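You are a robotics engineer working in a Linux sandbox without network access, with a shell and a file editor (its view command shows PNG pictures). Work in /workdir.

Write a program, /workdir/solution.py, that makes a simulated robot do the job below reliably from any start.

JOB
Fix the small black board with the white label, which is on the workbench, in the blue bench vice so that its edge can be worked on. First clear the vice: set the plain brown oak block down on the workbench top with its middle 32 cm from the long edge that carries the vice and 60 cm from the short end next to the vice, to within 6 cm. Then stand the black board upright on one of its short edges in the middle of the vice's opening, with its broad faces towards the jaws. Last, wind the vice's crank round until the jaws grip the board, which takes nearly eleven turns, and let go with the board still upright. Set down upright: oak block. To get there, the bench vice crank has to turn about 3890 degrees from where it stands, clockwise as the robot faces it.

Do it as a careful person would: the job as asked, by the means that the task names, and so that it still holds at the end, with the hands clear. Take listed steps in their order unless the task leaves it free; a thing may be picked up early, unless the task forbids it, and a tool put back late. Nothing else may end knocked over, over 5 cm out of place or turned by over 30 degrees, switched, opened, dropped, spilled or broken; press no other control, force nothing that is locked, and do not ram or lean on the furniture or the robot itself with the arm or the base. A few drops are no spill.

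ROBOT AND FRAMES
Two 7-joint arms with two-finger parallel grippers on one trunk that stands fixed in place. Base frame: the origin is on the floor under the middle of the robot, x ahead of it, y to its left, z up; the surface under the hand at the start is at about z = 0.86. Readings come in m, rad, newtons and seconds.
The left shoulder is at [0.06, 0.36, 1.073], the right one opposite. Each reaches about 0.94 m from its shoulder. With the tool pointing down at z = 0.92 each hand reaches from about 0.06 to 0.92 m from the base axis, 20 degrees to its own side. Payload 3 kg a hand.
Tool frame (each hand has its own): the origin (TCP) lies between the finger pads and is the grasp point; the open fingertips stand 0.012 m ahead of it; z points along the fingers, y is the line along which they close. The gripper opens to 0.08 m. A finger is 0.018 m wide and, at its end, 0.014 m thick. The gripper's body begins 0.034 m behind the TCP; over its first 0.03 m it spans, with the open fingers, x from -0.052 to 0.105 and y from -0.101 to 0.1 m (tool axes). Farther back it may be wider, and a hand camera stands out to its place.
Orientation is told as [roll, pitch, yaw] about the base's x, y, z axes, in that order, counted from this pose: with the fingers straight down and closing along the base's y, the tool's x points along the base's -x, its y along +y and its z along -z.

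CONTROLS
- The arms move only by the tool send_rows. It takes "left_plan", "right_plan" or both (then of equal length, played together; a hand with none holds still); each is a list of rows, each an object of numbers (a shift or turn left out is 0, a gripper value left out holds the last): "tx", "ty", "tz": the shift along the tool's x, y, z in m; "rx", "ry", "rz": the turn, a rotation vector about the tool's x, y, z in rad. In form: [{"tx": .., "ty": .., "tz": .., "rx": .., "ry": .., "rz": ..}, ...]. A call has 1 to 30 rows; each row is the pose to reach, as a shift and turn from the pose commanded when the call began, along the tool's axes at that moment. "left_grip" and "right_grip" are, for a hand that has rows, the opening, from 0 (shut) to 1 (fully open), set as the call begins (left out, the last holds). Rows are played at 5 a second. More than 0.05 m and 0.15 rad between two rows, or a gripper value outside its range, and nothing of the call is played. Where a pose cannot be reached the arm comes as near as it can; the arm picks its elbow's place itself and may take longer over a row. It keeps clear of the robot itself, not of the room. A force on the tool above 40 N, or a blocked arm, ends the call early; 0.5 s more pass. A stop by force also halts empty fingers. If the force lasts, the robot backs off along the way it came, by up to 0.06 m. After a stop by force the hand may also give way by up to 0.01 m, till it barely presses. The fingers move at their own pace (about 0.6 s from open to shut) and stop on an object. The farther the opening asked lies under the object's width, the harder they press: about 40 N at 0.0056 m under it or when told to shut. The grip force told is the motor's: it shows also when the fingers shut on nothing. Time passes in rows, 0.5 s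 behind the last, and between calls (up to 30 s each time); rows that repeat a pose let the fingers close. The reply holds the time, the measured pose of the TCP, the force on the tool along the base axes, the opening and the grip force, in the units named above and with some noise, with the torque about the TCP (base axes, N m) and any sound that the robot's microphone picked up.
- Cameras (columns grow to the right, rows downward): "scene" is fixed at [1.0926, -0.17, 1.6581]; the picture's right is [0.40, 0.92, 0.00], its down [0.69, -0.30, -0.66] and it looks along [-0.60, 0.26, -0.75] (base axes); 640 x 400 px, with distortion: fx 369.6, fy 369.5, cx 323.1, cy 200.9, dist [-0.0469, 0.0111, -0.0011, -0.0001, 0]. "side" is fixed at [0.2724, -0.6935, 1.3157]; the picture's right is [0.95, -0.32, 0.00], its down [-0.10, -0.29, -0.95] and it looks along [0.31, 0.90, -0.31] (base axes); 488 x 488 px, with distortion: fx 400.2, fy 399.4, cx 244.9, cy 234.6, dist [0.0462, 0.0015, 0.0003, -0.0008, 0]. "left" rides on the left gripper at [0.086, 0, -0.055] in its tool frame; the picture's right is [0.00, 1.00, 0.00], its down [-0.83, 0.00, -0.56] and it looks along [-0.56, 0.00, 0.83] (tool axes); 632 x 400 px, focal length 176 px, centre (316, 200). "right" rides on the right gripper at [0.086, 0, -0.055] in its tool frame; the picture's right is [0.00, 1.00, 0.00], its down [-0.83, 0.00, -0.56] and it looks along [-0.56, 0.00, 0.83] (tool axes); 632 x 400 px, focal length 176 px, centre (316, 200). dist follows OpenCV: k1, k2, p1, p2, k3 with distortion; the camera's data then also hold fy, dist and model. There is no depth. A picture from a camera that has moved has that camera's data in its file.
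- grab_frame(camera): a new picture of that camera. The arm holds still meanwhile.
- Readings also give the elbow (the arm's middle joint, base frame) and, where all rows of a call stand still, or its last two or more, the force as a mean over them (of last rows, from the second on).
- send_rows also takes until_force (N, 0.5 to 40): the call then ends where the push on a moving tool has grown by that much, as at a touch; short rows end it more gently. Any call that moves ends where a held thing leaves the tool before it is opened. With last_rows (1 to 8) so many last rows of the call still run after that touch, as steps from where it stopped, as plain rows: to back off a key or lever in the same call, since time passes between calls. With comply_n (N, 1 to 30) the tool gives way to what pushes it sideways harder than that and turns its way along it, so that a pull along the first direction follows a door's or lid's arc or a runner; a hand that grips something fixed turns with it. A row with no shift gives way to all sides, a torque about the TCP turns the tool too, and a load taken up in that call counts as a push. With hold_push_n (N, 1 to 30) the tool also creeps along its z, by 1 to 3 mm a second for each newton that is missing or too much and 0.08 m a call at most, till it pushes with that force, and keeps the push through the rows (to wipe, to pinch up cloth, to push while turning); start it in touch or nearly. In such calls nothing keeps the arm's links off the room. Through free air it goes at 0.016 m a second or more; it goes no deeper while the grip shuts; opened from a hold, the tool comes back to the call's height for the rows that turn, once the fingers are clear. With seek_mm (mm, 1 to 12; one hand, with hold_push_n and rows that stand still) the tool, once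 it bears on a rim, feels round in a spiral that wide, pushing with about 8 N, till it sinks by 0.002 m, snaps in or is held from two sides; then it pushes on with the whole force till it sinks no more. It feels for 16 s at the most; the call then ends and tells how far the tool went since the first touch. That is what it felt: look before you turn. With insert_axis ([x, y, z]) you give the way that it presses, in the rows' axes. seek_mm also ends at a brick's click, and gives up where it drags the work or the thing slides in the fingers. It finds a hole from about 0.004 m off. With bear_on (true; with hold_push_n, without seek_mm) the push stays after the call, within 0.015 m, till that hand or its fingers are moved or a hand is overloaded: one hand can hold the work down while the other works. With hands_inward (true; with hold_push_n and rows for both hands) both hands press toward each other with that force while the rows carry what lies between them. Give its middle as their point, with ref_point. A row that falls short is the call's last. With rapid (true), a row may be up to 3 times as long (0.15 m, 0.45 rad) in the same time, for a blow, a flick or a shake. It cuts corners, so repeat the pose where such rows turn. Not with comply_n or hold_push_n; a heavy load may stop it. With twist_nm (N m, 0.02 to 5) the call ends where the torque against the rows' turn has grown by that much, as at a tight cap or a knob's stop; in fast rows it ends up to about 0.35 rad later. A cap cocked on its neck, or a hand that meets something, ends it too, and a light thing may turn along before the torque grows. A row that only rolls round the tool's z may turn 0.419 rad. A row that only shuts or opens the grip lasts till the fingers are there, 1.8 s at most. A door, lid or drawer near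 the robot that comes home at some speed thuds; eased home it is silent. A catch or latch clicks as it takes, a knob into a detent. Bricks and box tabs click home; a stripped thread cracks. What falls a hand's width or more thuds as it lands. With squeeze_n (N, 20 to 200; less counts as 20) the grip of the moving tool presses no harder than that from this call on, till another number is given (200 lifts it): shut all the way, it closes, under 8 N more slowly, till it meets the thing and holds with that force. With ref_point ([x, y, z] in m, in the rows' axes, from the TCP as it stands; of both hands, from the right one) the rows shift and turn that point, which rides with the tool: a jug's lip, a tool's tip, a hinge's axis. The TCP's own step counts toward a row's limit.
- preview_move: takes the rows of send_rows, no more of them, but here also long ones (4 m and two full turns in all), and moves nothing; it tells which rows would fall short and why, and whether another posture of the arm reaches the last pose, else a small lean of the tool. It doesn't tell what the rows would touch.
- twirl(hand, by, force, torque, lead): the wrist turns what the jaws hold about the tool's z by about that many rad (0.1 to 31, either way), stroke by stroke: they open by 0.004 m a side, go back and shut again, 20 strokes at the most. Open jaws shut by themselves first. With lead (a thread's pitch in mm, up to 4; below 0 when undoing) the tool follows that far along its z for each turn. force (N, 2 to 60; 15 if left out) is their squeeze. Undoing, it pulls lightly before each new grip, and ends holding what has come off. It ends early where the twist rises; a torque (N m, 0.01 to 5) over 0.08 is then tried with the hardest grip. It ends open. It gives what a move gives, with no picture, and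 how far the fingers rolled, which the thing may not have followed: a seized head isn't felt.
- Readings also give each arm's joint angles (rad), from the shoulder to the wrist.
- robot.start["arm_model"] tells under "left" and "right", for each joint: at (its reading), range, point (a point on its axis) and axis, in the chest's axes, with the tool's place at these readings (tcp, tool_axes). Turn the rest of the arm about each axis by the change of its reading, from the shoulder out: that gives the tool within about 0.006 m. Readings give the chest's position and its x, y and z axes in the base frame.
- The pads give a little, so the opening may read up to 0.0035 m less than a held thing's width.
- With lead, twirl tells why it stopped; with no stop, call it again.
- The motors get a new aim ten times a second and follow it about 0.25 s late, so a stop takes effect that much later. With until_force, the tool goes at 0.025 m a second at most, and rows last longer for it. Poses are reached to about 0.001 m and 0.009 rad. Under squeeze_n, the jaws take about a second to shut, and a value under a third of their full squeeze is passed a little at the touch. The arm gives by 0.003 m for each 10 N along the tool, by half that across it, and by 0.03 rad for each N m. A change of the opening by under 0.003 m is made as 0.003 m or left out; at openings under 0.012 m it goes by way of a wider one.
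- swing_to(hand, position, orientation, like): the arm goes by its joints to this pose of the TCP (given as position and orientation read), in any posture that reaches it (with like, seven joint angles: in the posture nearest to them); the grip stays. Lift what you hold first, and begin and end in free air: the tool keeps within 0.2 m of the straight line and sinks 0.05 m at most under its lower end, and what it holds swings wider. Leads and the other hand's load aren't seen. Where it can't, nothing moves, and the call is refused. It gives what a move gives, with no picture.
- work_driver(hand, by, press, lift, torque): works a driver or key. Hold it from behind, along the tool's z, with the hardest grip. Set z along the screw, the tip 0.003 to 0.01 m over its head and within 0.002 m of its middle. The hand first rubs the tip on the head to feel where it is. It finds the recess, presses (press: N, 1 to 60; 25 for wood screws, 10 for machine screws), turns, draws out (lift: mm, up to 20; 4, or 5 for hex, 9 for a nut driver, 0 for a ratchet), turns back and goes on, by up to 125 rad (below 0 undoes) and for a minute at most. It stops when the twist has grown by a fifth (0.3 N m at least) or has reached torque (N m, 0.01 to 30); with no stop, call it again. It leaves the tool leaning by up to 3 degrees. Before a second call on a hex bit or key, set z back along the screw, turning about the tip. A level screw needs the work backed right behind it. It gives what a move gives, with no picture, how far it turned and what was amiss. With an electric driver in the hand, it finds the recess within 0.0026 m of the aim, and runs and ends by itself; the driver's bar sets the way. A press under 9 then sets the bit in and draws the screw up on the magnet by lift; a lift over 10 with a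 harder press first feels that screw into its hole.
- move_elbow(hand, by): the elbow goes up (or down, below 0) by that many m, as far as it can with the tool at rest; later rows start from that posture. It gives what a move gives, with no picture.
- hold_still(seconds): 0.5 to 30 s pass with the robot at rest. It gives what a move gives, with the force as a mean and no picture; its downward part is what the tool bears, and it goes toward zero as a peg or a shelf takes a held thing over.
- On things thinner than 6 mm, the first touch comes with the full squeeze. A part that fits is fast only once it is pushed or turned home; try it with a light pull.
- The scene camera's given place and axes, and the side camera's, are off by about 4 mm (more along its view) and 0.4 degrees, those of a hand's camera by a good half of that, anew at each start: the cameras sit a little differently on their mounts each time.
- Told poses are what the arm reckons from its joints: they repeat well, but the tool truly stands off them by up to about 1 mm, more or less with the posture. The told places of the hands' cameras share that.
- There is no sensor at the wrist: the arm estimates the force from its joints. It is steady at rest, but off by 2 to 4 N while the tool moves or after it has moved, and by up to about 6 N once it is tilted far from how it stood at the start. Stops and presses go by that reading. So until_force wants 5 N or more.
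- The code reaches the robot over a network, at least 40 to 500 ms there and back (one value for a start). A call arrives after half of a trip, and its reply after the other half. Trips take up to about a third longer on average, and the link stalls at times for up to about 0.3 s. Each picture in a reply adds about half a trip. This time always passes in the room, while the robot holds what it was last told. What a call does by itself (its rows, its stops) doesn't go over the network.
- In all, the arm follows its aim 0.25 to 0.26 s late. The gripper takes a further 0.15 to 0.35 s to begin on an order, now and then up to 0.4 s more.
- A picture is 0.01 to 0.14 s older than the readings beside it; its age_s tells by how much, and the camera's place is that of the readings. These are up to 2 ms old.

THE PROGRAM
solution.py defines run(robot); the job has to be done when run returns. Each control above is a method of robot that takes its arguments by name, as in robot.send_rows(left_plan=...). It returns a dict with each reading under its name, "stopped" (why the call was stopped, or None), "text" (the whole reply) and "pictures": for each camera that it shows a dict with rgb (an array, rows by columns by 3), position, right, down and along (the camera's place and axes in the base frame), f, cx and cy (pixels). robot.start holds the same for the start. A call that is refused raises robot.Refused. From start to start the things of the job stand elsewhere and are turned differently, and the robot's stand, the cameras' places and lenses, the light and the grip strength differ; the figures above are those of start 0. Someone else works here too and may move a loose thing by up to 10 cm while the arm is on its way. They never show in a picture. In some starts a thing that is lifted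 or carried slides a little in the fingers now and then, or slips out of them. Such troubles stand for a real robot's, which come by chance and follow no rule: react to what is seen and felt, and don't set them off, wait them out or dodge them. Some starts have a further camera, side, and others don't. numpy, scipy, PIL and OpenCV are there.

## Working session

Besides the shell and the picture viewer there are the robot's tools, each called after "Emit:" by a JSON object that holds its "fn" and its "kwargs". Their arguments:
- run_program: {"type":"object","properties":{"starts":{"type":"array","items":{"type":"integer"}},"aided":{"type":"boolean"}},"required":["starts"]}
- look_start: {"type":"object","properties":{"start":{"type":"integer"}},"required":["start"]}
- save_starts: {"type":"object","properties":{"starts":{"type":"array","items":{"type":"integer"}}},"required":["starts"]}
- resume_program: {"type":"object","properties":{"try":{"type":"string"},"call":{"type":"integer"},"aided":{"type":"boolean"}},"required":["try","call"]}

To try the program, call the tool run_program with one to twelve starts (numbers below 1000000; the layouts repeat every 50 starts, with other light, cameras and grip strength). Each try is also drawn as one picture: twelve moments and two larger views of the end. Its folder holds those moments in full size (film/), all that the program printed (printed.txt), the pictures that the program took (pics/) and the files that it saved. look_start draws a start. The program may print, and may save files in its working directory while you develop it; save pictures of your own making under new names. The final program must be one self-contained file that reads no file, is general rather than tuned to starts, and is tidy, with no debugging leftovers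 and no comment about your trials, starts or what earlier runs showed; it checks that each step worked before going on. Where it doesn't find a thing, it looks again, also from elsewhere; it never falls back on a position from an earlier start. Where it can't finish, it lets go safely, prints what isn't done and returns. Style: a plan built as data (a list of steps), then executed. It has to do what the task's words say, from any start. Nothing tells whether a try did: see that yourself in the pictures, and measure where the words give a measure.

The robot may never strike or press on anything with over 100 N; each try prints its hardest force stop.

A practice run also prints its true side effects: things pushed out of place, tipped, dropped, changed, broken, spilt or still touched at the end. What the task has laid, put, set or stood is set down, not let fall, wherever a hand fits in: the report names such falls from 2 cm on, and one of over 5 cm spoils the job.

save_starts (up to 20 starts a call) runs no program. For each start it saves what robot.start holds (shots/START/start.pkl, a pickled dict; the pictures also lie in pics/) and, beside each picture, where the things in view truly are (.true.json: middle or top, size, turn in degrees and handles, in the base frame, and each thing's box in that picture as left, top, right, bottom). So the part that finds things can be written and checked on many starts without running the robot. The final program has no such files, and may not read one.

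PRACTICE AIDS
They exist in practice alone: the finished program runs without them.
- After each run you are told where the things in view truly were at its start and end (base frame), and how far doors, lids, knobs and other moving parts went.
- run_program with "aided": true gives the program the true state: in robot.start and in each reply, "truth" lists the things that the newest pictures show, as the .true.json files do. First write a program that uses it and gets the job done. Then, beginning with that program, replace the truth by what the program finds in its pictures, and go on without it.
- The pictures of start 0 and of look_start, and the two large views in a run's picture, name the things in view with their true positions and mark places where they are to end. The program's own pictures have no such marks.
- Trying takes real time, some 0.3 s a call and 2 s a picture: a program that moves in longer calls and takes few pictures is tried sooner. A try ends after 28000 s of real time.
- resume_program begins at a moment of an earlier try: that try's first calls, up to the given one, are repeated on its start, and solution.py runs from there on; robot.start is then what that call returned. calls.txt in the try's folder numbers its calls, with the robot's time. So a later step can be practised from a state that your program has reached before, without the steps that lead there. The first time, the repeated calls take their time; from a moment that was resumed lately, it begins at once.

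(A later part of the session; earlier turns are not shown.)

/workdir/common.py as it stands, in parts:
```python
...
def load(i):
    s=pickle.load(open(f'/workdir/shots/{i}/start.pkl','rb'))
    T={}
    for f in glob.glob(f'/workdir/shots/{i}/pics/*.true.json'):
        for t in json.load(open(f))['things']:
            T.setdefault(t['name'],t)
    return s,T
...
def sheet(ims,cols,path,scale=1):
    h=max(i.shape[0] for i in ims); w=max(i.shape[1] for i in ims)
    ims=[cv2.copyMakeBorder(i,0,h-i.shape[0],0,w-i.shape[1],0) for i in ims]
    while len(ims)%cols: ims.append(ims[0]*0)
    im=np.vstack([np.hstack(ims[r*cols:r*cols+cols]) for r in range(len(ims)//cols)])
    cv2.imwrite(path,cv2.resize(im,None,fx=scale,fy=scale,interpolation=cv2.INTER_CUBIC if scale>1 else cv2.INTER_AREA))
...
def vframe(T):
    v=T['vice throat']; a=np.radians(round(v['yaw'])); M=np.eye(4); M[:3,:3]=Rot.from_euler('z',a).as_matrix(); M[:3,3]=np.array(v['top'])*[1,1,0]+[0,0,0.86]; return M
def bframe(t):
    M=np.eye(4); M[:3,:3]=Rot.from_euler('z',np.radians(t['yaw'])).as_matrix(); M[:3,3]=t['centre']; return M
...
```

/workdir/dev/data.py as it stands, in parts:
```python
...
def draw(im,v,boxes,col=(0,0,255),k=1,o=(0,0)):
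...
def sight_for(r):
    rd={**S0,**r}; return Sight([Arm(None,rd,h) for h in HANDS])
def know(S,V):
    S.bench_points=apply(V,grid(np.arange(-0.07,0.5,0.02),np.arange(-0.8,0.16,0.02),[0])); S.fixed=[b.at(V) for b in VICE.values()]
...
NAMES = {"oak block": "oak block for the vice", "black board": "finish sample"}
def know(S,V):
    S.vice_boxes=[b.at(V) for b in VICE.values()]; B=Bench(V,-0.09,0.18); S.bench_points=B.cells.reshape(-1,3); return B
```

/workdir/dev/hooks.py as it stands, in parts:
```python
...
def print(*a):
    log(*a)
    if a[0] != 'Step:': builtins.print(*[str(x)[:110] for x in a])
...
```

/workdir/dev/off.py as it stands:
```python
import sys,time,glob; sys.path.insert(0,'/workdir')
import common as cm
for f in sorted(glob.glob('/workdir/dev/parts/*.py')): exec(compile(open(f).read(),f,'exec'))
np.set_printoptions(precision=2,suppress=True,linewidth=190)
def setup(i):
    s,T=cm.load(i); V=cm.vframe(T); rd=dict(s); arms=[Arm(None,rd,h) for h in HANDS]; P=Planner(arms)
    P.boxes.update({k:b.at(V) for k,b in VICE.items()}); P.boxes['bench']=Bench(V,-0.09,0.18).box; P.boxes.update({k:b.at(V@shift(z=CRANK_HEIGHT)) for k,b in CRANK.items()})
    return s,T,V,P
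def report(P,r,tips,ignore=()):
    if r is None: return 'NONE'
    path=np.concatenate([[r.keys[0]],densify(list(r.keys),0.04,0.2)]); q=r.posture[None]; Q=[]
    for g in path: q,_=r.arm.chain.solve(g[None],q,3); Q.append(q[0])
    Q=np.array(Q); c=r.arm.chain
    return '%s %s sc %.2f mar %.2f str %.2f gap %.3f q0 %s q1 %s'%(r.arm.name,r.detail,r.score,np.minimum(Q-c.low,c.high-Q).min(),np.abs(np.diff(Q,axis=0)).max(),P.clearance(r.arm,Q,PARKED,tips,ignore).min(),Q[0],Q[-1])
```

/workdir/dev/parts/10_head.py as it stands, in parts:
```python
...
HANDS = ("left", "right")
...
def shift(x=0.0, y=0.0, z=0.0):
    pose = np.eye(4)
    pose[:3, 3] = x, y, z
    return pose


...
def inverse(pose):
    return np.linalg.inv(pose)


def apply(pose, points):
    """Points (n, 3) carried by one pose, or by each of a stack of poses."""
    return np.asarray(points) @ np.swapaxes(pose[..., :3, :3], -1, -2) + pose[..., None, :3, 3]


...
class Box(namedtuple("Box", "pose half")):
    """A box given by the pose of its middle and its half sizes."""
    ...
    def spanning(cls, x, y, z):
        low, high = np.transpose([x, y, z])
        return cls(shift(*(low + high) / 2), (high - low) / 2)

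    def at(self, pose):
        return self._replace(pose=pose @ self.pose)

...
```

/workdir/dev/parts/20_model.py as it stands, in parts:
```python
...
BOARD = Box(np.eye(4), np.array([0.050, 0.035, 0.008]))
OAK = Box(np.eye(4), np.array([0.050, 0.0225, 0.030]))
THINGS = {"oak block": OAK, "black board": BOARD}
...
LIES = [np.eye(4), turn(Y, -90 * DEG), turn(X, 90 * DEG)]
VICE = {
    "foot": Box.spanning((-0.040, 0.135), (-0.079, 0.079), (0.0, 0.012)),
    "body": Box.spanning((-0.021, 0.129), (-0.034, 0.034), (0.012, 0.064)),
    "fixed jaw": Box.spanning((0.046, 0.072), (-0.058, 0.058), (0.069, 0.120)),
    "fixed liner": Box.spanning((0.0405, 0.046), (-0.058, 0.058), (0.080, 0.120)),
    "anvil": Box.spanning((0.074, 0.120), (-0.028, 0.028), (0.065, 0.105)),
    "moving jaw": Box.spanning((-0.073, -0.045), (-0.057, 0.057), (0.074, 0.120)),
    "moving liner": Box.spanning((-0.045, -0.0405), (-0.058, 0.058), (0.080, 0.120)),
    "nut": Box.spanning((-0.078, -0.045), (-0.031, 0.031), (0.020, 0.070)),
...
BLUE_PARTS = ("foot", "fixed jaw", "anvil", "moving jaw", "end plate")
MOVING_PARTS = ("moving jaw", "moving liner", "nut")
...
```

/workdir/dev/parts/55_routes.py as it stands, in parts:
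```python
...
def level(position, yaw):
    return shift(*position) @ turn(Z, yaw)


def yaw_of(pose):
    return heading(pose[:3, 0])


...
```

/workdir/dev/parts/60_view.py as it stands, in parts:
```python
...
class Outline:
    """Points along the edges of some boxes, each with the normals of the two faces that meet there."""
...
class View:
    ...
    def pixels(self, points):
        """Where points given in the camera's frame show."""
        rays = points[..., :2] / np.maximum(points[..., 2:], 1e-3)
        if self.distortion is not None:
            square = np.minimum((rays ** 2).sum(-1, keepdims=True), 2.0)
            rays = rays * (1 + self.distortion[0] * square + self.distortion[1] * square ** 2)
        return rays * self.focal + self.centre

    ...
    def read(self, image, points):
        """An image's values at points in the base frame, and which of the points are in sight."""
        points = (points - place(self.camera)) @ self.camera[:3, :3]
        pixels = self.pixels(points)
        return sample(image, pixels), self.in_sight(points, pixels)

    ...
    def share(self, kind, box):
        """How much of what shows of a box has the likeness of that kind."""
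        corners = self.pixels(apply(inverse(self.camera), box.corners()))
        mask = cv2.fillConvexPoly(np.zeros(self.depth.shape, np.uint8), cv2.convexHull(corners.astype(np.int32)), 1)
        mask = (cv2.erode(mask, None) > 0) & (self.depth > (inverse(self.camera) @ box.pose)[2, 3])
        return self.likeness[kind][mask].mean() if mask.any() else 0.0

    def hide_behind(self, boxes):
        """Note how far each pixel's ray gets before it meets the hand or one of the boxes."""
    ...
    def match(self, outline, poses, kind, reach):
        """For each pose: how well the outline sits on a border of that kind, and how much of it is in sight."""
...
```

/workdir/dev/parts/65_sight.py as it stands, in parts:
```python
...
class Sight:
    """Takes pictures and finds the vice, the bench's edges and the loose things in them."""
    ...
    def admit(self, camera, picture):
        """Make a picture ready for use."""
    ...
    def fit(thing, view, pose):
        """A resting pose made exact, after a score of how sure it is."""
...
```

Emit:
{"fn": "run_program", "kwargs": {"starts": [5,13,4,23], "aided": true}}

```text
start 5: the program ran to its end; ended at 698 s after 282 calls; force stops 0; side effects: none; picture: runs/010_start5/film.png
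truly, at the start (base frame, m): oak block for the vice middle [0.59, 0.27, 1.01], turned 0.0 degrees; assembly bench middle [0.82, -0.6, 0.43], turned 0.0 degrees; finish sample middle [0.659, -0.014, 0.868], turned -134.0 degrees; vice throat top [0.59, 0.27, 0.93], turned 0.0 degrees; bench vice crank middle [0.428, 0.226, 0.9], turned to 0.0 degrees (shut 0.0, open 4680.0); drawer side with dowels first dowel middle [0.59, -0.31, 0.901], slid to 0.0 (shut 0.0, open 0.016); bench vice moving jaw middle [0.529, 0.27, 0.939], slid to 0.0 (shut 0.0, open 0.078); drawer side with dowels second dowel middle [0.71, -0.31, 0.901], slid to 0.0 (shut 0.0, open 0.016); drawer side with dowels middle [0.65, -0.31, 0.875], turned 0.0 degrees
truly, at the end (base frame, m): oak block for the vice middle [0.817, -0.153, 0.89], turned 0.0 degrees; assembly bench middle [0.82, -0.6, 0.43], turned 0.0 degrees; finish sample middle [0.622, 0.27, 0.98], turned 90.0 degrees; vice throat top [0.59, 0.27, 0.93], turned 0.0 degrees; bench vice crank middle [0.428, 0.273, 0.944], turned to 3866.0 degrees (shut 0.0, open 4680.0)
truly, parts that move: bench vice crank turns from 0 (shut) to 4680 (open) degrees: 0 at the start, 0 to 3866 on the way, 3866 at the end; drawer side with dowels first dowel slides from 0 (shut) to 16 (open) mm: 0 at the start, 0 to 0 on the way, 0 at the end; bench vice moving jaw slides from 0 (shut) to 78 (open) mm: 0 at the start, 0 to 64.4 on the way, 64.4 at the end; drawer side with dowels second dowel slides from 0 (shut) to 16 (open) mm: 0 at the start, 0 to 0 on the way, 0 at the end; batten with started nails first nail slides from 0 (shut) to 20 (open) mm: 0 at the start, 0 to 0 on the way, 0 at the end; batten with started nails second nail slides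 from 0 (shut) to 20 (open) mm: 0 at the start, 0 to 0 on the way, 0 at the end; batten with started nails third nail slides from 0 (shut) to 20 (open) mm: 0 at the start, 0 to 0 on the way, 0 at the end; first bar clamp spindle slides from 0 (shut) to 20 (open) mm: 0 at the start, 0 to 0 on the way, 0 at the end
solution.py:749: RuntimeWarning: invalid value encountered in divide
  return fit.sum(1) / np.abs(side).sum(1), seen.sum(1) / np.abs(side).sum(1)
Trouble: the black board does not show where it was
The board stands gripped in the vice, and the oak block is at its place.

start 13: the program ran to its end; ended at 567 s after 254 calls; force stops 0; side effects: none; picture: runs/010_start13/film.png
truly, at the start (base frame, m): oak block for the vice middle [0.573, -0.261, 1.01], turned -45.0 degrees; assembly bench middle [0.121, -1.039, 0.43], turned -45.0 degrees; finish sample middle [0.545, -0.553, 0.868], turned -92.0 degrees; vice throat top [0.573, -0.261, 0.93], turned -45.0 degrees; bench vice crank middle [0.427, -0.178, 0.9], turned to 0.0 degrees (shut 0.0, open 4680.0); bench vice moving jaw middle [0.53, -0.218, 0.939], slid to 0.0 (shut 0.0, open 0.078); drawer side with dowels first dowel middle [0.163, -0.672, 0.901], slid to 0.0 (shut 0.0, open 0.016); drawer side with dowels second dowel middle [0.248, -0.757, 0.901], slid to 0.0 (shut 0.0, open 0.016); drawer side with dowels middle [0.205, -0.714, 0.875], turned -45.0 degrees
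truly, at the end (base frame, m): oak block for the vice middle [0.429, -0.719, 0.89], turned -45.0 degrees; assembly bench middle [0.121, -1.039, 0.43], turned -45.0 degrees; finish sample middle [0.596, -0.284, 0.98], turned -135.0 degrees; vice throat top [0.573, -0.261, 0.93], turned -45.0 degrees; bench vice crank middle [0.46, -0.145, 0.944], turned to 3866.6 degrees (shut 0.0, open 4680.0); drawer side with dowels second dowel middle [0.248, -0.757, 0.901], slid to 0.0 (shut 0.0, open 0.016); rubber mallet middle [0.574, -0.771, 0.889], turned 45.0 degrees; tape measure middle [0.325, -0.919, 0.893], turned -25.0 degrees; drawer side with dowels middle [0.205, -0.714, 0.875], turned -45.0 degrees; drawer side with dowels first dowel middle [0.163, -0.672, 0.901], slid to 0.0 (shut 0.0, open 0.016); spring clamp middle [0.406, -1.025, 0.872], turned 15.0 degrees
truly, parts that move: bench vice crank turns from 0 (shut) to 4680 (open) degrees: 0 at the start, 0 to 3866.7 on the way, 3866.6 at the end; bench vice moving jaw slides from 0 (shut) to 78 (open) mm: 0 at the start, 0 to 64.4 on the way, 64.4 at the end; drawer side with dowels first dowel slides from 0 (shut) to 16 (open) mm: 0 at the start, 0 to 0 on the way, 0 at the end; drawer side with dowels second dowel slides from 0 (shut) to 16 (open) mm: 0 at the start, 0 to 0 on the way, 0 at the end; batten with started nails third nail slides from 0 (shut) to 20 (open) mm: 0 at the start, 0 to 0 on the way, 0 at the end; first bar clamp spindle slides from 0 (shut) to 20 (open) mm: 0 at the start, 0 to 0 on the way, 0 at the end; first bar clamp screw handle turns from 0 (shut) to 2880 (open) degrees: 0 at the start, 0 to 0 on the way, 0 at the end
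Trouble: no arm has a clear way to take the black board
Trouble: no arm has a clear way to take the black board
Trouble: no arm has a clear way to take the black board
Trouble: no arm has a clear way to take the black board
Trouble: no arm has a clear way to take the black board
Trouble: no arm has a clear way to take the black board
Trouble: no arm has a clear way to take the black board
Trouble: no arm has a clear way to take the black board
Trouble: no arm has a clear way to take the black board
Trouble: no arm has a clear way to take the black board
Trouble: no arm has a clear way to take the black board
Not done: stand the black board in the vice; take the hands clear

start 4: the program ran to its end; ended at 638 s after 282 calls; force stops 0; side effects: none; picture: runs/010_start4/film.png
truly, at the start (base frame, m): oak block for the vice middle [0.59, 0.22, 1.01], turned 0.0 degrees; assembly bench middle [0.82, -0.65, 0.43], turned 0.0 degrees; finish sample middle [0.798, 0.012, 0.868], turned 178.0 degrees; vice throat top [0.59, 0.22, 0.93], turned 0.0 degrees; bench vice crank middle [0.428, 0.176, 0.9], turned to 0.0 degrees (shut 0.0, open 4680.0); bench vice moving jaw middle [0.529, 0.22, 0.939], slid to 0.0 (shut 0.0, open 0.078); drawer side with dowels first dowel middle [0.59, -0.36, 0.901], slid to 0.0 (shut 0.0, open 0.016); drawer side with dowels second dowel middle [0.71, -0.36, 0.901], slid to 0.0 (shut 0.0, open 0.016); drawer side with dowels middle [0.65, -0.36, 0.875], turned 0.0 degrees
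truly, at the end (base frame, m): oak block for the vice middle [0.823, -0.199, 0.89], turned 1.0 degrees; assembly bench middle [0.82, -0.65, 0.43], turned 0.0 degrees; finish sample middle [0.622, 0.22, 0.98], turned 89.0 degrees; vice throat top [0.59, 0.22, 0.93], turned 0.0 degrees; bench vice crank middle [0.428, 0.223, 0.944], turned to 3865.7 degrees (shut 0.0, open 4680.0)
truly, parts that move: bench vice crank turns from 0 (shut) to 4680 (open) degrees: 0 at the start, 0 to 3865.7 on the way, 3865.7 at the end; bench vice moving jaw slides from 0 (shut) to 78 (open) mm: 0 at the start, 0 to 64.4 on the way, 64.4 at the end; drawer side with dowels first dowel slides from 0 (shut) to 16 (open) mm: 0 at the start, 0 to 0 on the way, 0 at the end; drawer side with dowels second dowel slides from 0 (shut) to 16 (open) mm: 0 at the start, 0 to 0 on the way, 0 at the end; batten with started nails first nail slides from 0 (shut) to 20 (open) mm: 0 at the start, 0 to 0 on the way, 0 at the end; batten with started nails second nail slides from 0 (shut) to 20 (open) mm: 0 at the start, 0 to 0 on the way, 0 at the end; first bar clamp spindle slides from 0 (shut) to 20 (open) mm: 0 at the start, 0 to 0 on the way, 0 at the end; first bar clamp sliding jaw slides from 0 (shut) to 160 (open) mm: -0 at the start, -0 to -0 on the way, -0 at the end
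The board stands gripped in the vice, and the oak block is at its place.

start 23: the program ran to its end; ended at 217 s after 104 calls; force stops 0; side effects: none; picture: runs/010_start23/film.png
truly, at the start (base frame, m): oak block for the vice middle [0.785, -0.049, 1.01], turned -45.0 degrees; assembly bench middle [0.333, -0.827, 0.43], turned -45.0 degrees; finish sample middle [0.595, -0.289, 0.868], turned -75.0 degrees; vice throat top [0.785, -0.049, 0.93], turned -45.0 degrees; bench vice crank middle [0.639, 0.034, 0.9], turned to 0.0 degrees (shut 0.0, open 4680.0); bench vice moving jaw middle [0.742, -0.006, 0.939], slid to 0.0 (shut 0.0, open 0.078); drawer side with dowels first dowel middle [0.375, -0.459, 0.901], slid to 0.0 (shut 0.0, open 0.016); drawer side with dowels second dowel middle [0.46, -0.544, 0.901], slid to 0.0 (shut 0.0, open 0.016); drawer side with dowels middle [0.417, -0.502, 0.875], turned -45.0 degrees
truly, at the end (base frame, m): oak block for the vice middle [0.785, -0.049, 1.01], turned -45.0 degrees; assembly bench middle [0.333, -0.827, 0.43], turned -45.0 degrees; finish sample middle [0.595, -0.289, 0.868], turned -75.0 degrees; vice throat top [0.785, -0.049, 0.93], turned -45.0 degrees; bench vice crank middle [0.639, 0.034, 0.9], turned to 0.0 degrees (shut 0.0, open 4680.0); bench vice moving jaw middle [0.742, -0.006, 0.939], slid to 0.0 (shut 0.0, open 0.078)
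truly, parts that move: bench vice crank turns from 0 (shut) to 4680 (open) degrees: 0 at the start, 0 to 0 on the way, 0 at the end; bench vice moving jaw slides from 0 (shut) to 78 (open) mm: 0 at the start, 0 to 0 on the way, 0 at the end; drawer side with dowels first dowel slides from 0 (shut) to 16 (open) mm: 0 at the start, 0 to 0 on the way, 0 at the end; drawer side with dowels second dowel slides from 0 (shut) to 16 (open) mm: 0 at the start, 0 to 0 on the way, 0 at the end; first bar clamp spindle slides from 0 (shut) to 20 (open) mm: 0 at the start, 0 to 0 on the way, 0 at the end; first bar clamp sliding jaw slides from 0 (shut) to 160 (open) mm: -0 at the start, -0 to -0 on the way, -0 at the end; first bar clamp screw handle turns from 0 (shut) to 2880 (open) degrees: 0 at the start, 0 to 0 on the way, 0 at the end; first butt hinge leaf turns from 0 (shut) to 175 (open) degrees: 0 at the start, 0 to 0 on the way, 0 at the end
solution.py:749: RuntimeWarning: invalid value encountered in divide
  return fit.sum(1) / np.abs(side).sum(1), seen.sum(1) / np.abs(side).sum(1)
Trouble: the oak block does not show where it was
Trouble: the oak block lies 33 mm and 146 degrees from where it was seen
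Trouble: the oak block lies 34 mm and 100 degrees from where it was seen
Trouble: the oak block does not show where it was
Trouble: the oak block lies 33 mm and 139 degrees from where it was seen
Trouble: the oak block lies 33 mm and 104 degrees from where it was seen
Trouble: the oak block does not show where it was
Trouble: the oak block lies 33 mm and 139 degrees from where it was seen
Trouble: the oak block lies 33 mm and 105 degrees from where it was seen
Trouble: the oak block lies 33 mm and 104 degrees from where it was seen
Trouble: the oak block lies 33 mm and 104 degrees from where it was seen
Trouble: the oak block does not show where it was
Not done: set the oak block down at its place; stand the black board in the vice; wind the crank until the jaws grip the
```

```bash
cd /workdir; for s in 5 13 4; do echo == $s; grep -v 'Step\|Trouble: no arm' runs/010_start$s/log.txt | sed 's/np.float64//g; s/array//g; s/  */ /g' | cut -c1-150 | awk '!/stroke/ || (n++<3) || /stroke 3[78]/' ; done; echo == 23;  sed 's/np.float64//g; s/array//g; s/  */ /g' runs/010_start23/log.txt | cut -c1-150| head -22
```

```text
== 5
 0 vice [0.588 0.271 0.86 ] (([-1.8, 1.1, 0. ]), (0.09)) phase 0 wound 0 0.0
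 0 route view/survey left score 0.25 [0.0, -0.26]
 10 phase -6 0.0
 10 vice [0.59 0.27 0.86] (([ 0.3, -0.2, 0. ]), (-0.23)) phase -6 wound 0 0.0
 10 bench [-90.9 178.1 0. ]
 10 find g2 oak block [ 3.4 -0.7 150. ] up [0. 0. 1.] fit 0.63 | truth [ 0. 0. 150.] tilt 0 err 3.4 dyaw -0.2
 10 route view/search left score 0.07 [0.0, 0.09]
 13 find g3 black board [ 68.7 -283.9 8. ] up [0. 0. 1.] fit 0.62 | truth [ 69. -284. 8.] tilt 0 err 0.3 dyaw -0.3
 13 route carry/move_oak right score 0.09 (([ 227., -423., 30.]), 0)
 34 find g4 oak block [ 0.7 -0.2 150. ] up [0. 0. 1.] fit 0.69 | truth [ 0. 0. 150.] tilt 0 err 0.7 dyaw 0.1
 36 find g5 oak block [ 0.7 -0.6 150. ] up [0. 0. 1.] fit 0.52 | truth [ 0. 0. 150.] tilt 0 err 0.9 dyaw 0.3
 59 set down 0.0 mm above
 63 find g6 oak block [ 227. -423.2 30. ] up [0. 0. 1.] fit 0.64 | truth [ 227. -423. 30.] tilt 0 err 0.2 dyaw 0.2
 63 route carry/stand_board left score -0.31 (([ 0., -0., 120.]), -46)
 78 find g7 black board [ 68.5 -284.6 8. ] up [0. 0. 1.] fit 0.78 | truth [ 69. -284. 8.] tilt 0 err 0.8 dyaw -0.8
 79 find g8 black board [ 68.1 -285.2 8. ] up [0. 0. 1.] fit 0.75 | truth [ 69. -284. 8.] tilt 0 err 1.5 dyaw -0.8
 95 held g9 same ('err', ([ 0.3, -0.4, 0.6]), 90, 90) 0.0699 40.8
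 102 set down 0.3 mm above
 107 find g10 black board NONE | truth [ 0. 0. 120.] tilt 90
 107 route view/search left score 0.17 [0.0, -0.26]
 113 find g11 black board [ 1.2 0.6 120. ] up [-1. -0. -0.] fit 0.54 | truth [ 0. 0. 120.] tilt 90 err 1.3 
 113 route wind/run right score -0.38 [1.05, 0.79, 1.05, 3.14]
 133 phase -2 0.0
 145 stroke 0 58.6 [-3.4 -3.4 5. ] [-0.9 -1.5 -1. ] 0.0198
 152 stroke 60 117.0 [-5.2 -2.8 7.8] [-1.3 -1.4 -0.2] 0.0198
 160 stroke 120 177.0 [-4.7 5.5 -0.6] [-0.6 1. -0.7] 0.0198
 616 stroke 3720 3777.1 [-5.1 7.8 0.9] [-1.7 0.7 -0.9] 0.0198
 627 stroke 3780 3837.6 [-2.9 9.5 3. ] [-1.2 0.8 -0. ] 0.0198
 636 stroke 3840 3866.0 [-1.7 4.2 0.3] [-0.8 36.9 7.6] 0.0195
 640 stroke 3869 3866.0 [-3.4 3.7 1. ] [-0.1 -0.7 0. ] 0.0497
 640 vice [0.59 0.27 0.86] (([ 0.3, -0.2, 0. ]), (-0.23)) phase 3867 wound 3869 3866.0
 640 route view/look_at_vice left score 0.24 [0.0, 0.09]
 652 find g13 black board NONE | truth [ 32. 0. 120.] tilt 90
 652 route view/search left score 0.25 [0.0, -0.26]
 655 find g14 black board NONE | truth [ 32. 0. 120.] tilt 90
 655 route view/search left score -0.08 [-1.05, 0.09]
 659 find g15 black board [ 99.4 -128.7 35. ] up [-0. 1. 0.] fit 0.59 | truth [ 32. 0. 120.] tilt 90 err 168.3 BIG
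 659 route view/search right score 0.05 [0.0, 0.09]
 674 find g16 oak block [ 226.2 -423.2 30. ] up [0. 0. 1.] fit 0.63 | truth [ 227. -423. 30.] tilt 0 err 0.8 dyaw -0.2
 674 route carry/stand_board left score -0.04 (([ 0., -0., 120.]), 6)
 688 find g17 black board NONE | truth [ 32. 0. 120.] tilt 90
 688 Trouble: the black board does not show where it was
 688 route view/search left score 0.23 [0.0, -0.26]
 692 find g18 black board [ 32.8 -0.3 120. ] up [1. 0. 0.] fit 0.62 | truth [ 32. 0. 120.] tilt 90 err 0.9 
 698 The board stands gripped in the vice, and the oak block is at its place.
== 13
 0 vice [ 0.574 -0.264 0.86 ] (([ 2.5, -1.6, 0. ]), (0.0)) phase 0 wound 0 0.0
 0 route view/survey right score 0.23 [0.0, -0.26]
 10 phase -4 0.0
 10 vice [ 0.571 -0.26 0.86 ] (([-2. , -0.9, 0. ]), (-0.37)) phase -4 wound 0 0.0
 10 bench [-90.8 177.7 0. ]
 10 find g2 oak block [ 3.4 -0.7 150. ] up [0. 0. 1.] fit 0.59 | truth [ 0. 0. 150.] tilt 0 err 3.5 dyaw 0.6
 10 route view/search right score 0.25 [0.0, -0.26]
 14 find g3 black board [ 185.4 -227.9 8. ] up [0. 0. 1.] fit 0.72 | truth [ 186.7 -226.3 8. ] tilt 0 err 2.1 dyaw 0.3
 14 route carry/move_oak right score 0.20 (([ 225., -424., 30.]), -1)
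 23 find g4 oak block [ 1. -0.8 150. ] up [0. 0. 1.] fit 0.68 | truth [ 0. 0. 150.] tilt 0 err 1.3 dyaw 0.6
 25 find g5 oak block [ 2.6 -0.5 150. ] up [0. 0. 1.] fit 0.56 | truth [ 0. 0. 150.] tilt 0 err 2.6 dyaw 0.1
 45 set down 0.1 mm above
 49 find g6 oak block [ 221.1 -425.2 30. ] up [0. 0. 1.] fit 0.59 | truth [ 222. -425.7 30. ] tilt 0 err 1.0 dyaw -1.0
 49 route carry/stand_board right score -0.28 (([ -2., -1., 120.]), -134)
 54 find g7 black board [ 184.5 -224.5 8. ] up [0. 0. 1.] fit 0.59 | truth [ 186.7 -226.3 8. ] tilt 0 err 2.8 dyaw -0.1
 56 find g8 black board [ 184.5 -224.5 8. ] up [0. 0. 1.] fit 0.62 | truth [ 186.7 -226.3 8. ] tilt 0 err 2.8 dyaw -0.1
 72 held g9 same ('err', ([ 0. , -0.5, 2.1]), 90, 90) 0.0694 41.8
 78 set down 1.8 mm above
 82 find g10 black board [ 1.4 -0.5 120. ] up [1. 0. 0.] fit 0.48 | truth [ -2.1 0.7 120. ] tilt 90 err 3.7 
 82 route wind/run right score 0.00 [1.05, -2.09, 0.79, 0]
 95 phase -3 0.0
 106 stroke 0 58.6 [-2.1 1.2 -3.8] [-1. 0.4 -2. ] 0.0192
 113 stroke 60 118.4 [-3. 0. -0.2] [-0.5 0.6 0.5] 0.0194
 120 stroke 120 176.5 [-3.8 0.4 -3.9] [-0.2 -0. -0.3] 0.0195
 532 stroke 3720 3776.6 [-1. 0. -4.7] [-0.5 0.1 -0.6] 0.0195
 542 stroke 3780 3836.9 [-0.8 4.4 -0.9] [-0.5 0.2 -0.1] 0.0194
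 550 stroke 3840 3866.7 [ 3.1 4.9 -0.4] [24.2 23.8 7.2] 0.0198
 554 stroke 3871 3866.6 [-0.3 -0.9 0.5] [-1.1 -0.2 1.2] 0.0498
 554 vice [ 0.571 -0.26 0.86 ] (([-2. , -0.9, 0. ]), (-0.37)) phase 3868 wound 3871 3866.6
 554 route view/look_at_vice right score 0.24 [0.0, 0.09]
 559 find g12 black board NONE | truth [ 32.5 0. 120. ] tilt 90
 559 route view/search right score 0.25 [0.0, -0.26]
 561 find g13 black board NONE | truth [ 32.5 0. 120. ] tilt 90
 561 route view/search right score -0.07 [1.05, 0.09]
 564 find g14 black board [ 99.9 135.2 35. ] up [-0. 1. 0.] fit 0.64 | truth [ 32.5 0. 120. ] tilt 90 err 173.4 BIG
 564 route view/search right score 0.24 [0.0, -0.26]
 567 find g15 oak block [ 220.5 -425.7 30. ] up [0. 0. 1.] fit 0.55 | truth [ 222. -425.7 30. ] tilt 0 err 1.5 dyaw -0.1
 567 Not done: stand the black board in the vice; take the hands clear
== 4
 0 vice [0.591 0.219 0.86 ] (([ 0.9, -1.4, 0. ]), (-0.95)) phase 0 wound 0 0.0
 0 route view/survey left score 0.26 [0.0, -0.26]
 8 phase -6 0.0
 8 vice [0.59 0.22 0.86] (([-0.3, -0.3, 0. ]), (0.49)) phase -6 wound 0 0.0
 8 bench [-91.8 177. 0. ]
 8 find g2 oak block [ 4.3 -0.1 150. ] up [0. 0. 1.] fit 0.67 | truth [ 0. 0. 150.] tilt 0 err 4.3 dyaw 0.5
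 8 route view/search left score 0.06 [0.0, 0.09]
 11 find g3 black board [ 210.1 -209. 8. ] up [0. 0. 1.] fit 0.82 | truth [ 208. -208. 8.] tilt 0 err 2.3 dyaw 0.6
 11 route carry/move_oak right score 0.18 (([ 233., -420., 30.]), 0)
 38 find g4 oak block [ 1. -0.1 150. ] up [0. 0. 1.] fit 0.71 | truth [ 0. 0. 150.] tilt 0 err 1.0 dyaw 0.3
 40 find g5 oak block [ 1. -0.1 150. ] up [0. 0. 1.] fit 0.67 | truth [ 0. 0. 150.] tilt 0 err 1.0 dyaw -0.2
 59 set down 0.1 mm above
 63 find g6 oak block [ 232.2 -418.2 30. ] up [0. 0. 1.] fit 0.61 | truth [ 233. -419. 30.] tilt 0 err 1.2 dyaw -0.5
 63 route slide_board/stand_board left score 0.17 [[[116.0, -280.0, 8.0], [23.0, -352.0, 8.0]], 5.59, 0.26, 0]
 82 find g7 black board [ 205.4 -207.8 8. ] up [0. 0. 1.] fit 0.54 | truth [ 208. -208. 8.] tilt 0 err 2.6 dyaw -0.3
 96 find g8 black board [ 24.6 -351.6 8. ] up [0. 0. 1.] fit 0.63 | truth [ 27. -351. 8.] tilt 0 err 2.5 dyaw 0.4
 96 route carry/stand_board right score -0.08 (([ -0., -0., 120.]), 1)
 108 find g9 black board [ 26.6 -350.4 8. ] up [0. 0. 1.] fit 0.78 | truth [ 27. -351. 8.] tilt 0 err 0.7 dyaw -0.3
 110 find g10 black board [ 27. -350.4 8. ] up [0. 0. 1.] fit 0.73 | truth [ 27. -351. 8.] tilt 0 err 0.6 dyaw 0.1
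 123 held g11 same ('err', ([-0.2, -0.9, 0.7]), 90, 90) 0.0696 40.4
 130 set down 0.6 mm above
 134 find g12 black board [ 2.5 0.3 120. ] up [1. 0. 0.] fit 0.51 | truth [ -1. 0. 120.] tilt 90 err 3.5 
 134 route wind/run right score -0.06 [1.05, 0.79, 1.31, 3.14]
 147 phase -4 0.0
 157 stroke 0 57.1 [-0.7 -4.6 -2.3] [-0.6 -2.7 -2.2] 0.0197
 164 stroke 60 114.7 [-0.6 -3.3 -3.2] [-0.1 -1.2 -0.4] 0.0197
 170 stroke 120 173.7 [ 3.9 11.1 -14.9] [-0.2 2.1 -1.8] 0.0197
 579 stroke 3720 3775.0 [ 3.2 1.7 -7.5] [-0. 0.1 -1.2] 0.0197
 589 stroke 3780 3835.1 [-3.9 3. -8.5] [-1.5 0.5 -0.7] 0.0197
 598 stroke 3840 3865.7 [-1.2 3.9 -3.7] [-1.6 34. 7.4] 0.0194
 601 stroke 3871 3865.7 [-1.8 2.7 -1.5] [ 0.7 -0.7 0.2] 0.0504
 601 vice [0.59 0.22 0.86] (([-0.3, -0.3, 0. ]), (0.49)) phase 3867 wound 3871 3865.7
 601 route view/look_at_vice left score 0.23 [0.0, 0.09]
 615 find g14 black board NONE | truth [ 32. 0. 120.] tilt 90
 615 route view/search left score 0.25 [0.0, -0.26]
 618 find g15 black board NONE | truth [ 32. 0. 120.] tilt 90
 618 route view/search left score -0.08 [-1.05, 0.09]
 621 find g16 black board [ 31. 0.4 120. ] up [ 1. -0. 0.] fit 0.66 | truth [ 32. 0. 120.] tilt 90 err 1.0 
 621 route view/search right score 0.05 [0.0, 0.09]
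 633 find g17 oak block [ 230.4 -417.7 30. ] up [0. 0. 1.] fit 0.62 | truth [ 233. -419. 30.] tilt 0 err 2.9 dyaw -0.3
 638 The board stands gripped in the vice, and the oak block is at its place.
== 23
 0 Step: find the vice, the bench's edges and the things
 0 vice [ 0.784 -0.048 0.86 ] (([-1.2, -0.2, 0. ]), (1.38)) phase 0 wound 0 0.0
 0 route view/survey left score 0.07 [0.0, 0.09]
 8 phase -6 0.0
 8 vice [ 0.785 -0.05 0.86 ] (([ 0.9, -0.7, 0. ]), (-0.12)) phase -6 wound 0 0.0
 8 bench [-90.7 177.5 0. ]
 8 find g2 oak block [ 2.1 -1.2 150. ] up [0. 0. 1.] fit 0.78 | truth [ 0. 0. 150.] tilt 0 err 2.4 dyaw -0.2
 8 route view/search right score 0.22 [0.0, -0.26]
 19 find g3 black board [ 36.2 -304.2 8. ] up [0. 0. 1.] fit 0.84 | truth [ 35.4 -304.1 8. ] tilt 0 err 0.9 dyaw 0.1
 19 Step: set the oak block down at its place
 19 route carry/move_oak right score 0.08 (([ 228., -423., 30.]), -45)
 27 find g4 oak block [ 0.4 -0. 150. ] up [0. 0. 1.] fit 0.68 | truth [ 0. 0. 150.] tilt 0 err 0.4 dyaw 0.5
 30 find g5 oak block NONE | truth [ 0. 0. 150.] tilt 0
 30 Trouble: the oak block does not show where it was
 30 Step: set the oak block down at its place
 30 route view/search right score -0.11 [0.0, 0.44]
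 32 find g6 oak block NONE | truth [ 0. 0. 150.] tilt 0
 32 route view/search right score -0.09 [1.05, 0.09]
 37 find g7 oak block NONE | truth [ 0. 0. 150.] tilt 0
 37 route view/search right score 0.25 [0.0, -0.26]
 40 find g8 oak block NONE | truth [ 0. 0. 150.] tilt 0
 40 route view/search right score -0.35 [0.79, 0.44]
```

```bash
cd /workdir && cat >> dev/data.py <<'E'
def load_view(run,k,closed=None):
    f=glob.glob(f'/workdir/runs/{run}/g_{k:02d}_*.pkl')[0]; r=pickle.load(open(f,'rb')); T=r['all']; V=cm.vframe(T); S=sight_for(r); know(S,V)
    c=(T.get('bench vice crank',{}).get('now') or 0)/360*0.006 if closed is None else closed
    S.vice_boxes=[b.at(V@shift(c) if n in MOVING_PARTS else V) for n,b in VICE.items()]
    h,p=list(r['pictures'].items())[0]; return S,S.admit(h,p),p,T,V
def crop(v,im,point,w=110,h=80,k=3):
    c=v.pixels(apply(inverse(v.camera),[point]))[0]; o=np.clip((c-(w/2,h/2)).astype(int),0,(im.shape[1]-w,im.shape[0]-h))
    return cv2.resize(np.ascontiguousarray(im[o[1]:o[1]+h,o[0]:o[0]+w]),None,fx=k,fy=k,interpolation=cv2.INTER_CUBIC),o
def gam(p): return np.clip((cm.bgr(p)/255.)**0.7*255,0,255).astype(np.uint8)
def heat(m): return cv2.cvtColor((np.clip(m,0,1)*255).astype(np.uint8),cv2.COLOR_GRAY2BGR)
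E
cat > dev/t_std.py <<'E'
import sys; sys.path.insert(0,'dev')
from data import *
ims=[]
for run,k in (('010_start5',10),('010_start5',11),('010_start5',13),('010_start5',14),('010_start5',15),('010_start13',14),('010_start4',16),('009_start1',11)):
    S,v,p,T,V=load_view(run,k); c=apply(V,[(0.02,0,0.09)])[0]
    ims+=[crop(v,gam(p),c,160,110,2)[0],crop(v,heat(v.likeness['black board']),c,160,110,2)[0]]
cm.sheet(ims,4,'v/a.png',1)
E
python dev/t_std.py
```

```text
(no output)
```

View /workdir/v/a.png

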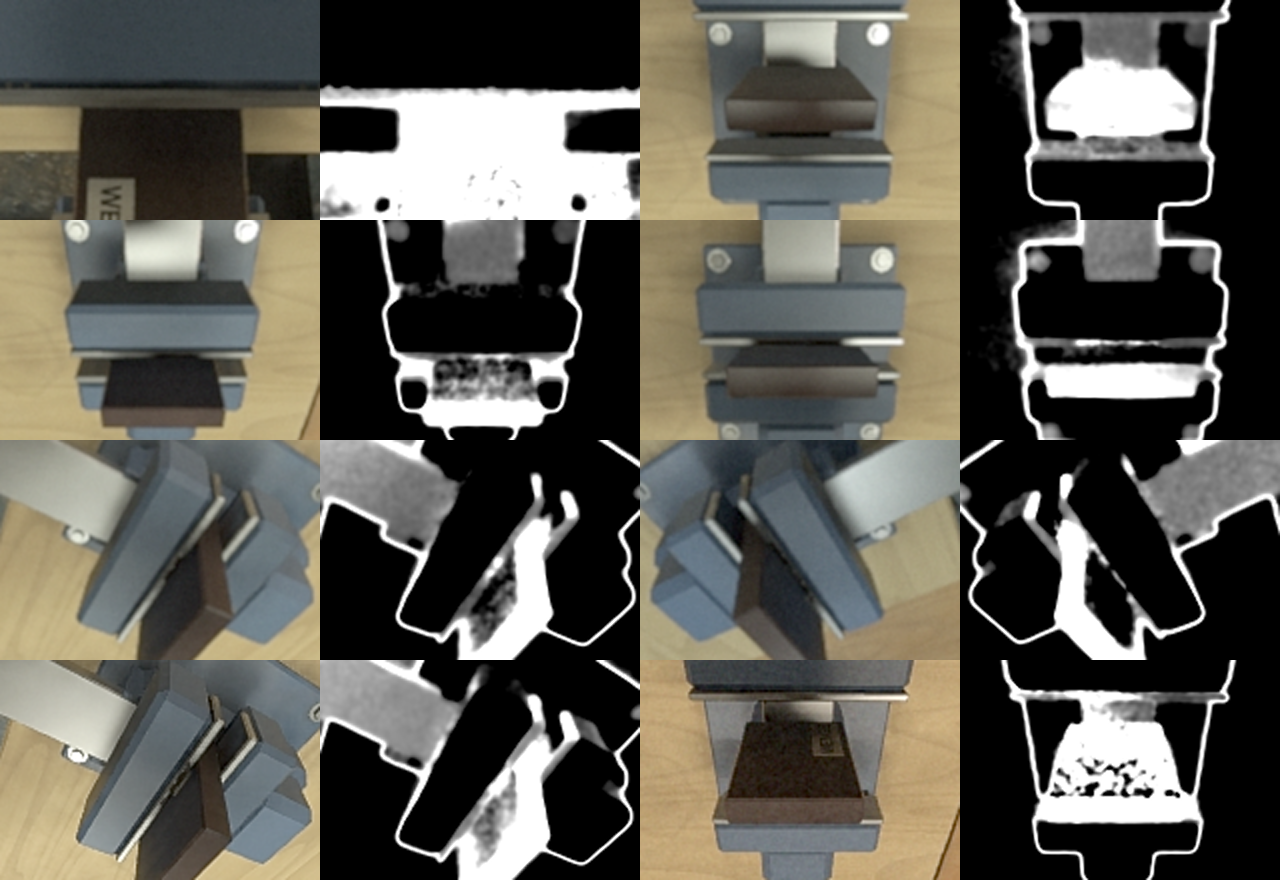

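```bash
cd /workdir && cat > dev/t_col.py <<'E'
import sys; sys.path.insert(0,'dev')
from data import *
def truth_pose(t,V):
    P=cm.bframe(t)
    if t['tilt']<3: return P
    if abs(t['tilt']-90)<3 and abs(t['centre'][2]-0.98)<0.003: return level(t['centre'],yaw_of(V))@LIES[1]
def depth_of(v,boxes):
    h=v.hand; v.hand=[]; v.hide_behind(boxes); v.hand=h; return v.depth.copy()
D={k:[] for k in ('stand','flat','blue','steel','bench','oak')}
rng=np.random.default_rng(0)
for f in sorted(glob.glob('runs/0[01][089]*/g_*.pkl')):
    if '_start.pkl' in f: continue
    run,k=f.split('/')[1],int(f.split('/')[2][2:4]); S,v,p,T,V=load_view(run,k)
    B=truth_pose(T['finish sample'],V); O=truth_pose(T['oak block for the vice'],V)
    if B is None or O is None: continue
    names=list(VICE); d={'hand':depth_of(v,v.hand),'board':depth_of(v,[BOARD.at(B)]),'oak':depth_of(v,[OAK.at(O)]),
      'blue':depth_of(v,[b for n,b in zip(names,S.vice_boxes) if n in BLUE_PARTS+('body','nut')]),'steel':depth_of(v,[b for n,b in zip(names,S.vice_boxes) if n in ('slide','fixed liner','moving liner')]),
      'bench':depth_of(v,[Box.spanning((-0.08,0.38),(-0.5,0.17),(-0.1,0)).at(V)])}
    st=np.array(list(d.values())); who=st.argmin(0); ok=st.min(0)<0.4
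    for i,n in enumerate(d):
        if n=='hand': continue
        m=cv2.erode(((who==i)&ok).astype(np.uint8),np.ones((5,5)))>0
        if m.sum()>30:
            t=(v.tints-v.bench)[m]; D[n if n!='board' else 'stand' if B[2,2]<0.5 else 'flat'].append(t[rng.choice(len(t),min(len(t),300))])
D={k:np.concatenate(x) for k,x in D.items()}; pickle.dump(D,open('v/col.pkl','wb'))
cols={'stand':(0,0,255),'flat':(255,0,255),'blue':(255,100,0),'steel':(255,255,255),'bench':(0,255,255),'oak':(0,160,0)}
def plot(fx,xr,fy,yr,name):
    im=np.zeros((420,420,3),np.uint8)
    for k in ('bench','oak','blue','steel','flat','stand'):
        t=D[k][rng.choice(len(D[k]),3000)]; x=((fx(t)-xr[0])/(xr[1]-xr[0])*420).astype(int).clip(0,419); y=(419-(fy(t)-yr[0])/(yr[1]-yr[0])*420).astype(int).clip(0,419); im[y,x]=cols[k]
    for a in np.linspace(*xr,5): cv2.putText(im,'%.2f'%a,(min(380,int((a-xr[0])/(xr[1]-xr[0])*420)),415),0,0.4,(0,255,0))
    for a in np.linspace(*yr,5): cv2.putText(im,'%.2f'%a,(0,max(10,int(419-(a-yr[0])/(yr[1]-yr[0])*420)-8)),0,0.4,(0,255,0))
    cv2.putText(im,name,(150,15),0,0.5,(0,255,0)); return im
cm.sheet([plot(lambda t:t[:,0],(-1.2,0.4),lambda t:t[:,2],(-3,1),'yellow-light'),plot(lambda t:t[:,1],(-0.5,0.3),lambda t:t[:,2],(-3,1),'red-light'),plot(lambda t:t[:,0],(-1.2,0.4),lambda t:t[:,1],(-0.5,0.3),'yellow-red')],3,'v/a.png')
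E
python dev/t_col.py
```

```text
(no output)
```

View /workdir/v/a.png

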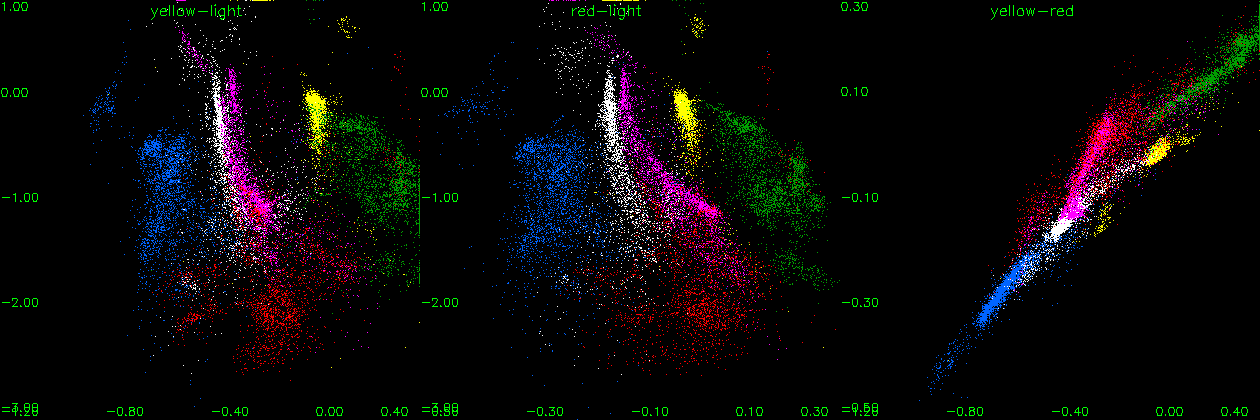

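```bash
cd /workdir && cat > dev/t_std.py <<'E'
import sys; sys.path.insert(0,'dev')
from data import *
ims=[]
for run,k in (('010_start23',4),('010_start23',5),('010_start23',6),('010_start23',7),('010_start23',8),('010_start5',5)):
    S,v,p,T,V=load_view(run,k); c=apply(V,[(0.0,0,0.15)])[0]; O=V@shift(0,0,0.15)
    w=(320,220,1) if k in(4,5) else (160,110,2)
    ims+=[crop(v,gam(p),c,*w)[0],crop(v,draw(heat(v.likeness['oak block']),v,[OAK.at(O)]),c,*w)[0]]
    print(k,Sight.fit('oak block',v,O)[0],v.match(Outline([OAK],0.005),O[None],'oak block',0.001),v.share('oak block',OAK.at(O)),v.bench)
cm.sheet(ims,4,'v/a.png',1)
E
python dev/t_std.py
```

```text
4 0.7173199072116758 (array([0.81]), array([1.])) 0.97927994 [0.42 0.11 4.95]
5 0.29831708233640014 (array([0.54]), array([1.])) 0.7036314 [0.63 0.24 3.67]
6 0.5186193977914205 (array([0.45]), array([1.])) 0.9947564 [0.42 0.11 5.  ]
7 0.44321646341463417 (array([0.35]), array([1.])) 0.9621997 [0.42 0.11 5.05]
8 0.0 (array([0.08]), array([0.2])) 0.9075601 [0.41 0.1  5.02]
5 0.3363456726074219 (array([0.31]), array([1.])) 0.9146155 [0.49 0.13 5.07]
```

View /workdir/v/a.png

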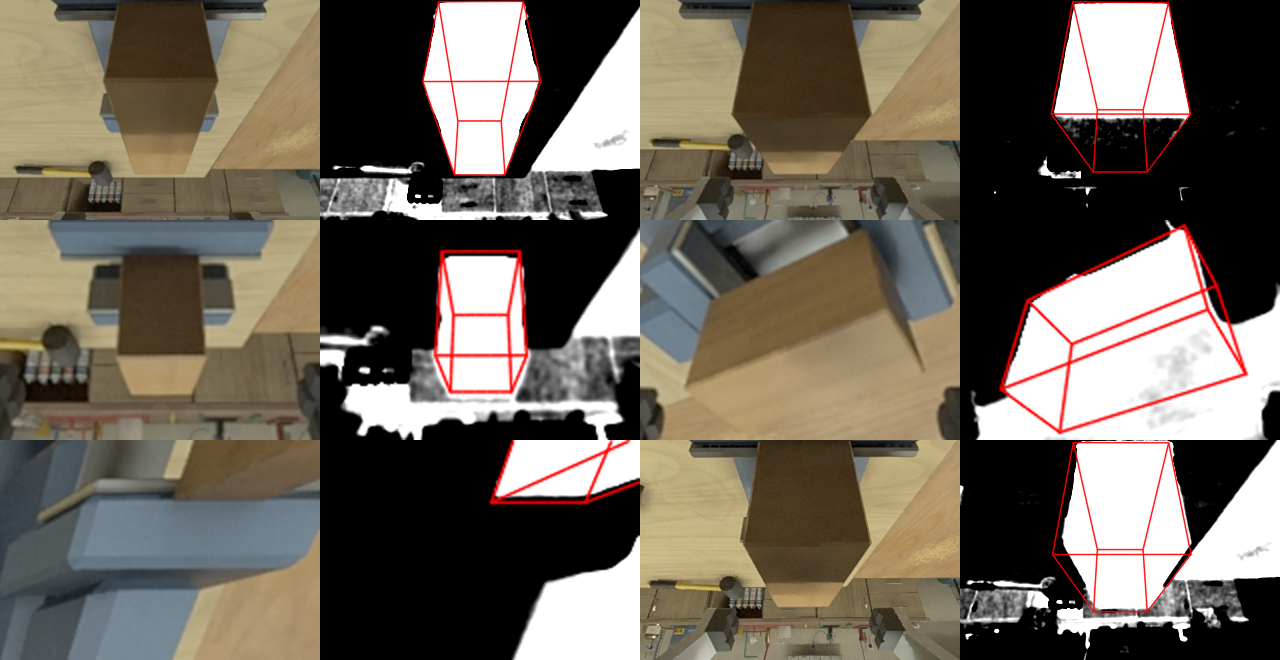

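```bash
cd /workdir && cat > dev/t_tint.py <<'E'
import sys; sys.path.insert(0,'dev')
from data import *
for run in ('009_start3','010_start23','010_start5','008_start8'):
    out={'left':[],'right':[]}
    for f in sorted(glob.glob(f'runs/{run}/g_*.pkl'))[1:16]:
        S,v,p,T,V=load_view(run,int(f.split('/')[2][2:4])); h=f.split('_')[-2] if f.split('_')[-2] in HANDS else f.split('/')[2].split('_')[2]
        v.hide_behind(S.vice_boxes+[Box(cm.bframe(T[NAMES[t]]),np.ones(3)*0.06) for t in THINGS]); t,seen=v.read(v.tints,S.bench_points)
        if seen.sum()>50: out[h].append('%.2f/%.2f/%.2f(%d)'%(*np.median(t[seen],0),seen.sum()))
    print(run,out)
E
python dev/t_tint.py
```

```text
009_start3 {'left': ['0.35/0.06/5.13(2317)', '0.36/0.07/5.12(3973)'], 'right': ['0.39/0.10/5.05(2175)', '0.40/0.10/5.13(3784)', '0.40/0.10/5.00(2141)', '0.40/0.10/4.99(2149)', '0.40/0.10/5.10(1431)', '0.40/0.10/5.06(3496)', '0.40/0.10/4.99(1232)', '0.39/0.10/5.11(2334)', '0.40/0.10/5.10(1513)', '0.40/0.10/5.10(3093)']}
010_start23 {'left': ['0.41/0.10/4.92(2607)'], 'right': ['0.42/0.11/4.78(4225)', '0.41/0.10/4.88(1013)', '0.40/0.10/4.91(480)', '0.42/0.11/4.97(2983)', '0.43/0.11/5.03(1559)', '0.42/0.11/4.98(4219)', '0.43/0.11/4.97(1931)', '0.41/0.11/5.00(4228)', '0.42/0.11/4.99(3399)', '0.41/0.11/4.88(939)', '0.40/0.10/4.95(501)', '0.43/0.11/5.00(991)', '0.41/0.11/4.82(999)', '0.40/0.10/4.85(517)']}
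010_start5 {'left': ['0.47/0.12/5.11(2290)', '0.48/0.13/5.00(4017)', '0.48/0.13/5.05(1402)', '0.48/0.13/4.96(1028)', '0.49/0.13/4.99(171)', '0.49/0.13/4.89(203)', '0.48/0.13/5.04(2477)', '0.47/0.12/5.04(3077)', '0.48/0.13/5.00(2656)', '0.48/0.13/5.05(2288)'], 'right': ['0.48/0.12/4.99(1091)', '0.47/0.12/5.04(520)', '0.48/0.12/5.03(1838)', '0.49/0.13/5.04(669)', '0.49/0.13/5.02(3847)']}
008_start8 {'left': ['0.40/0.12/5.07(2338)', '0.41/0.12/4.89(4021)'], 'right': ['0.39/0.09/4.90(1457)', '0.39/0.09/5.04(2810)', '0.39/0.09/4.95(1619)', '0.39/0.09/4.97(2580)', '0.39/0.09/4.90(1077)', '0.39/0.09/4.94(1346)', '0.39/0.09/4.96(668)', '0.40/0.09/4.92(400)', '0.42/0.10/5.01(51)', '0.39/0.09/5.15(505)', '0.39/0.09/5.03(772)']}
```

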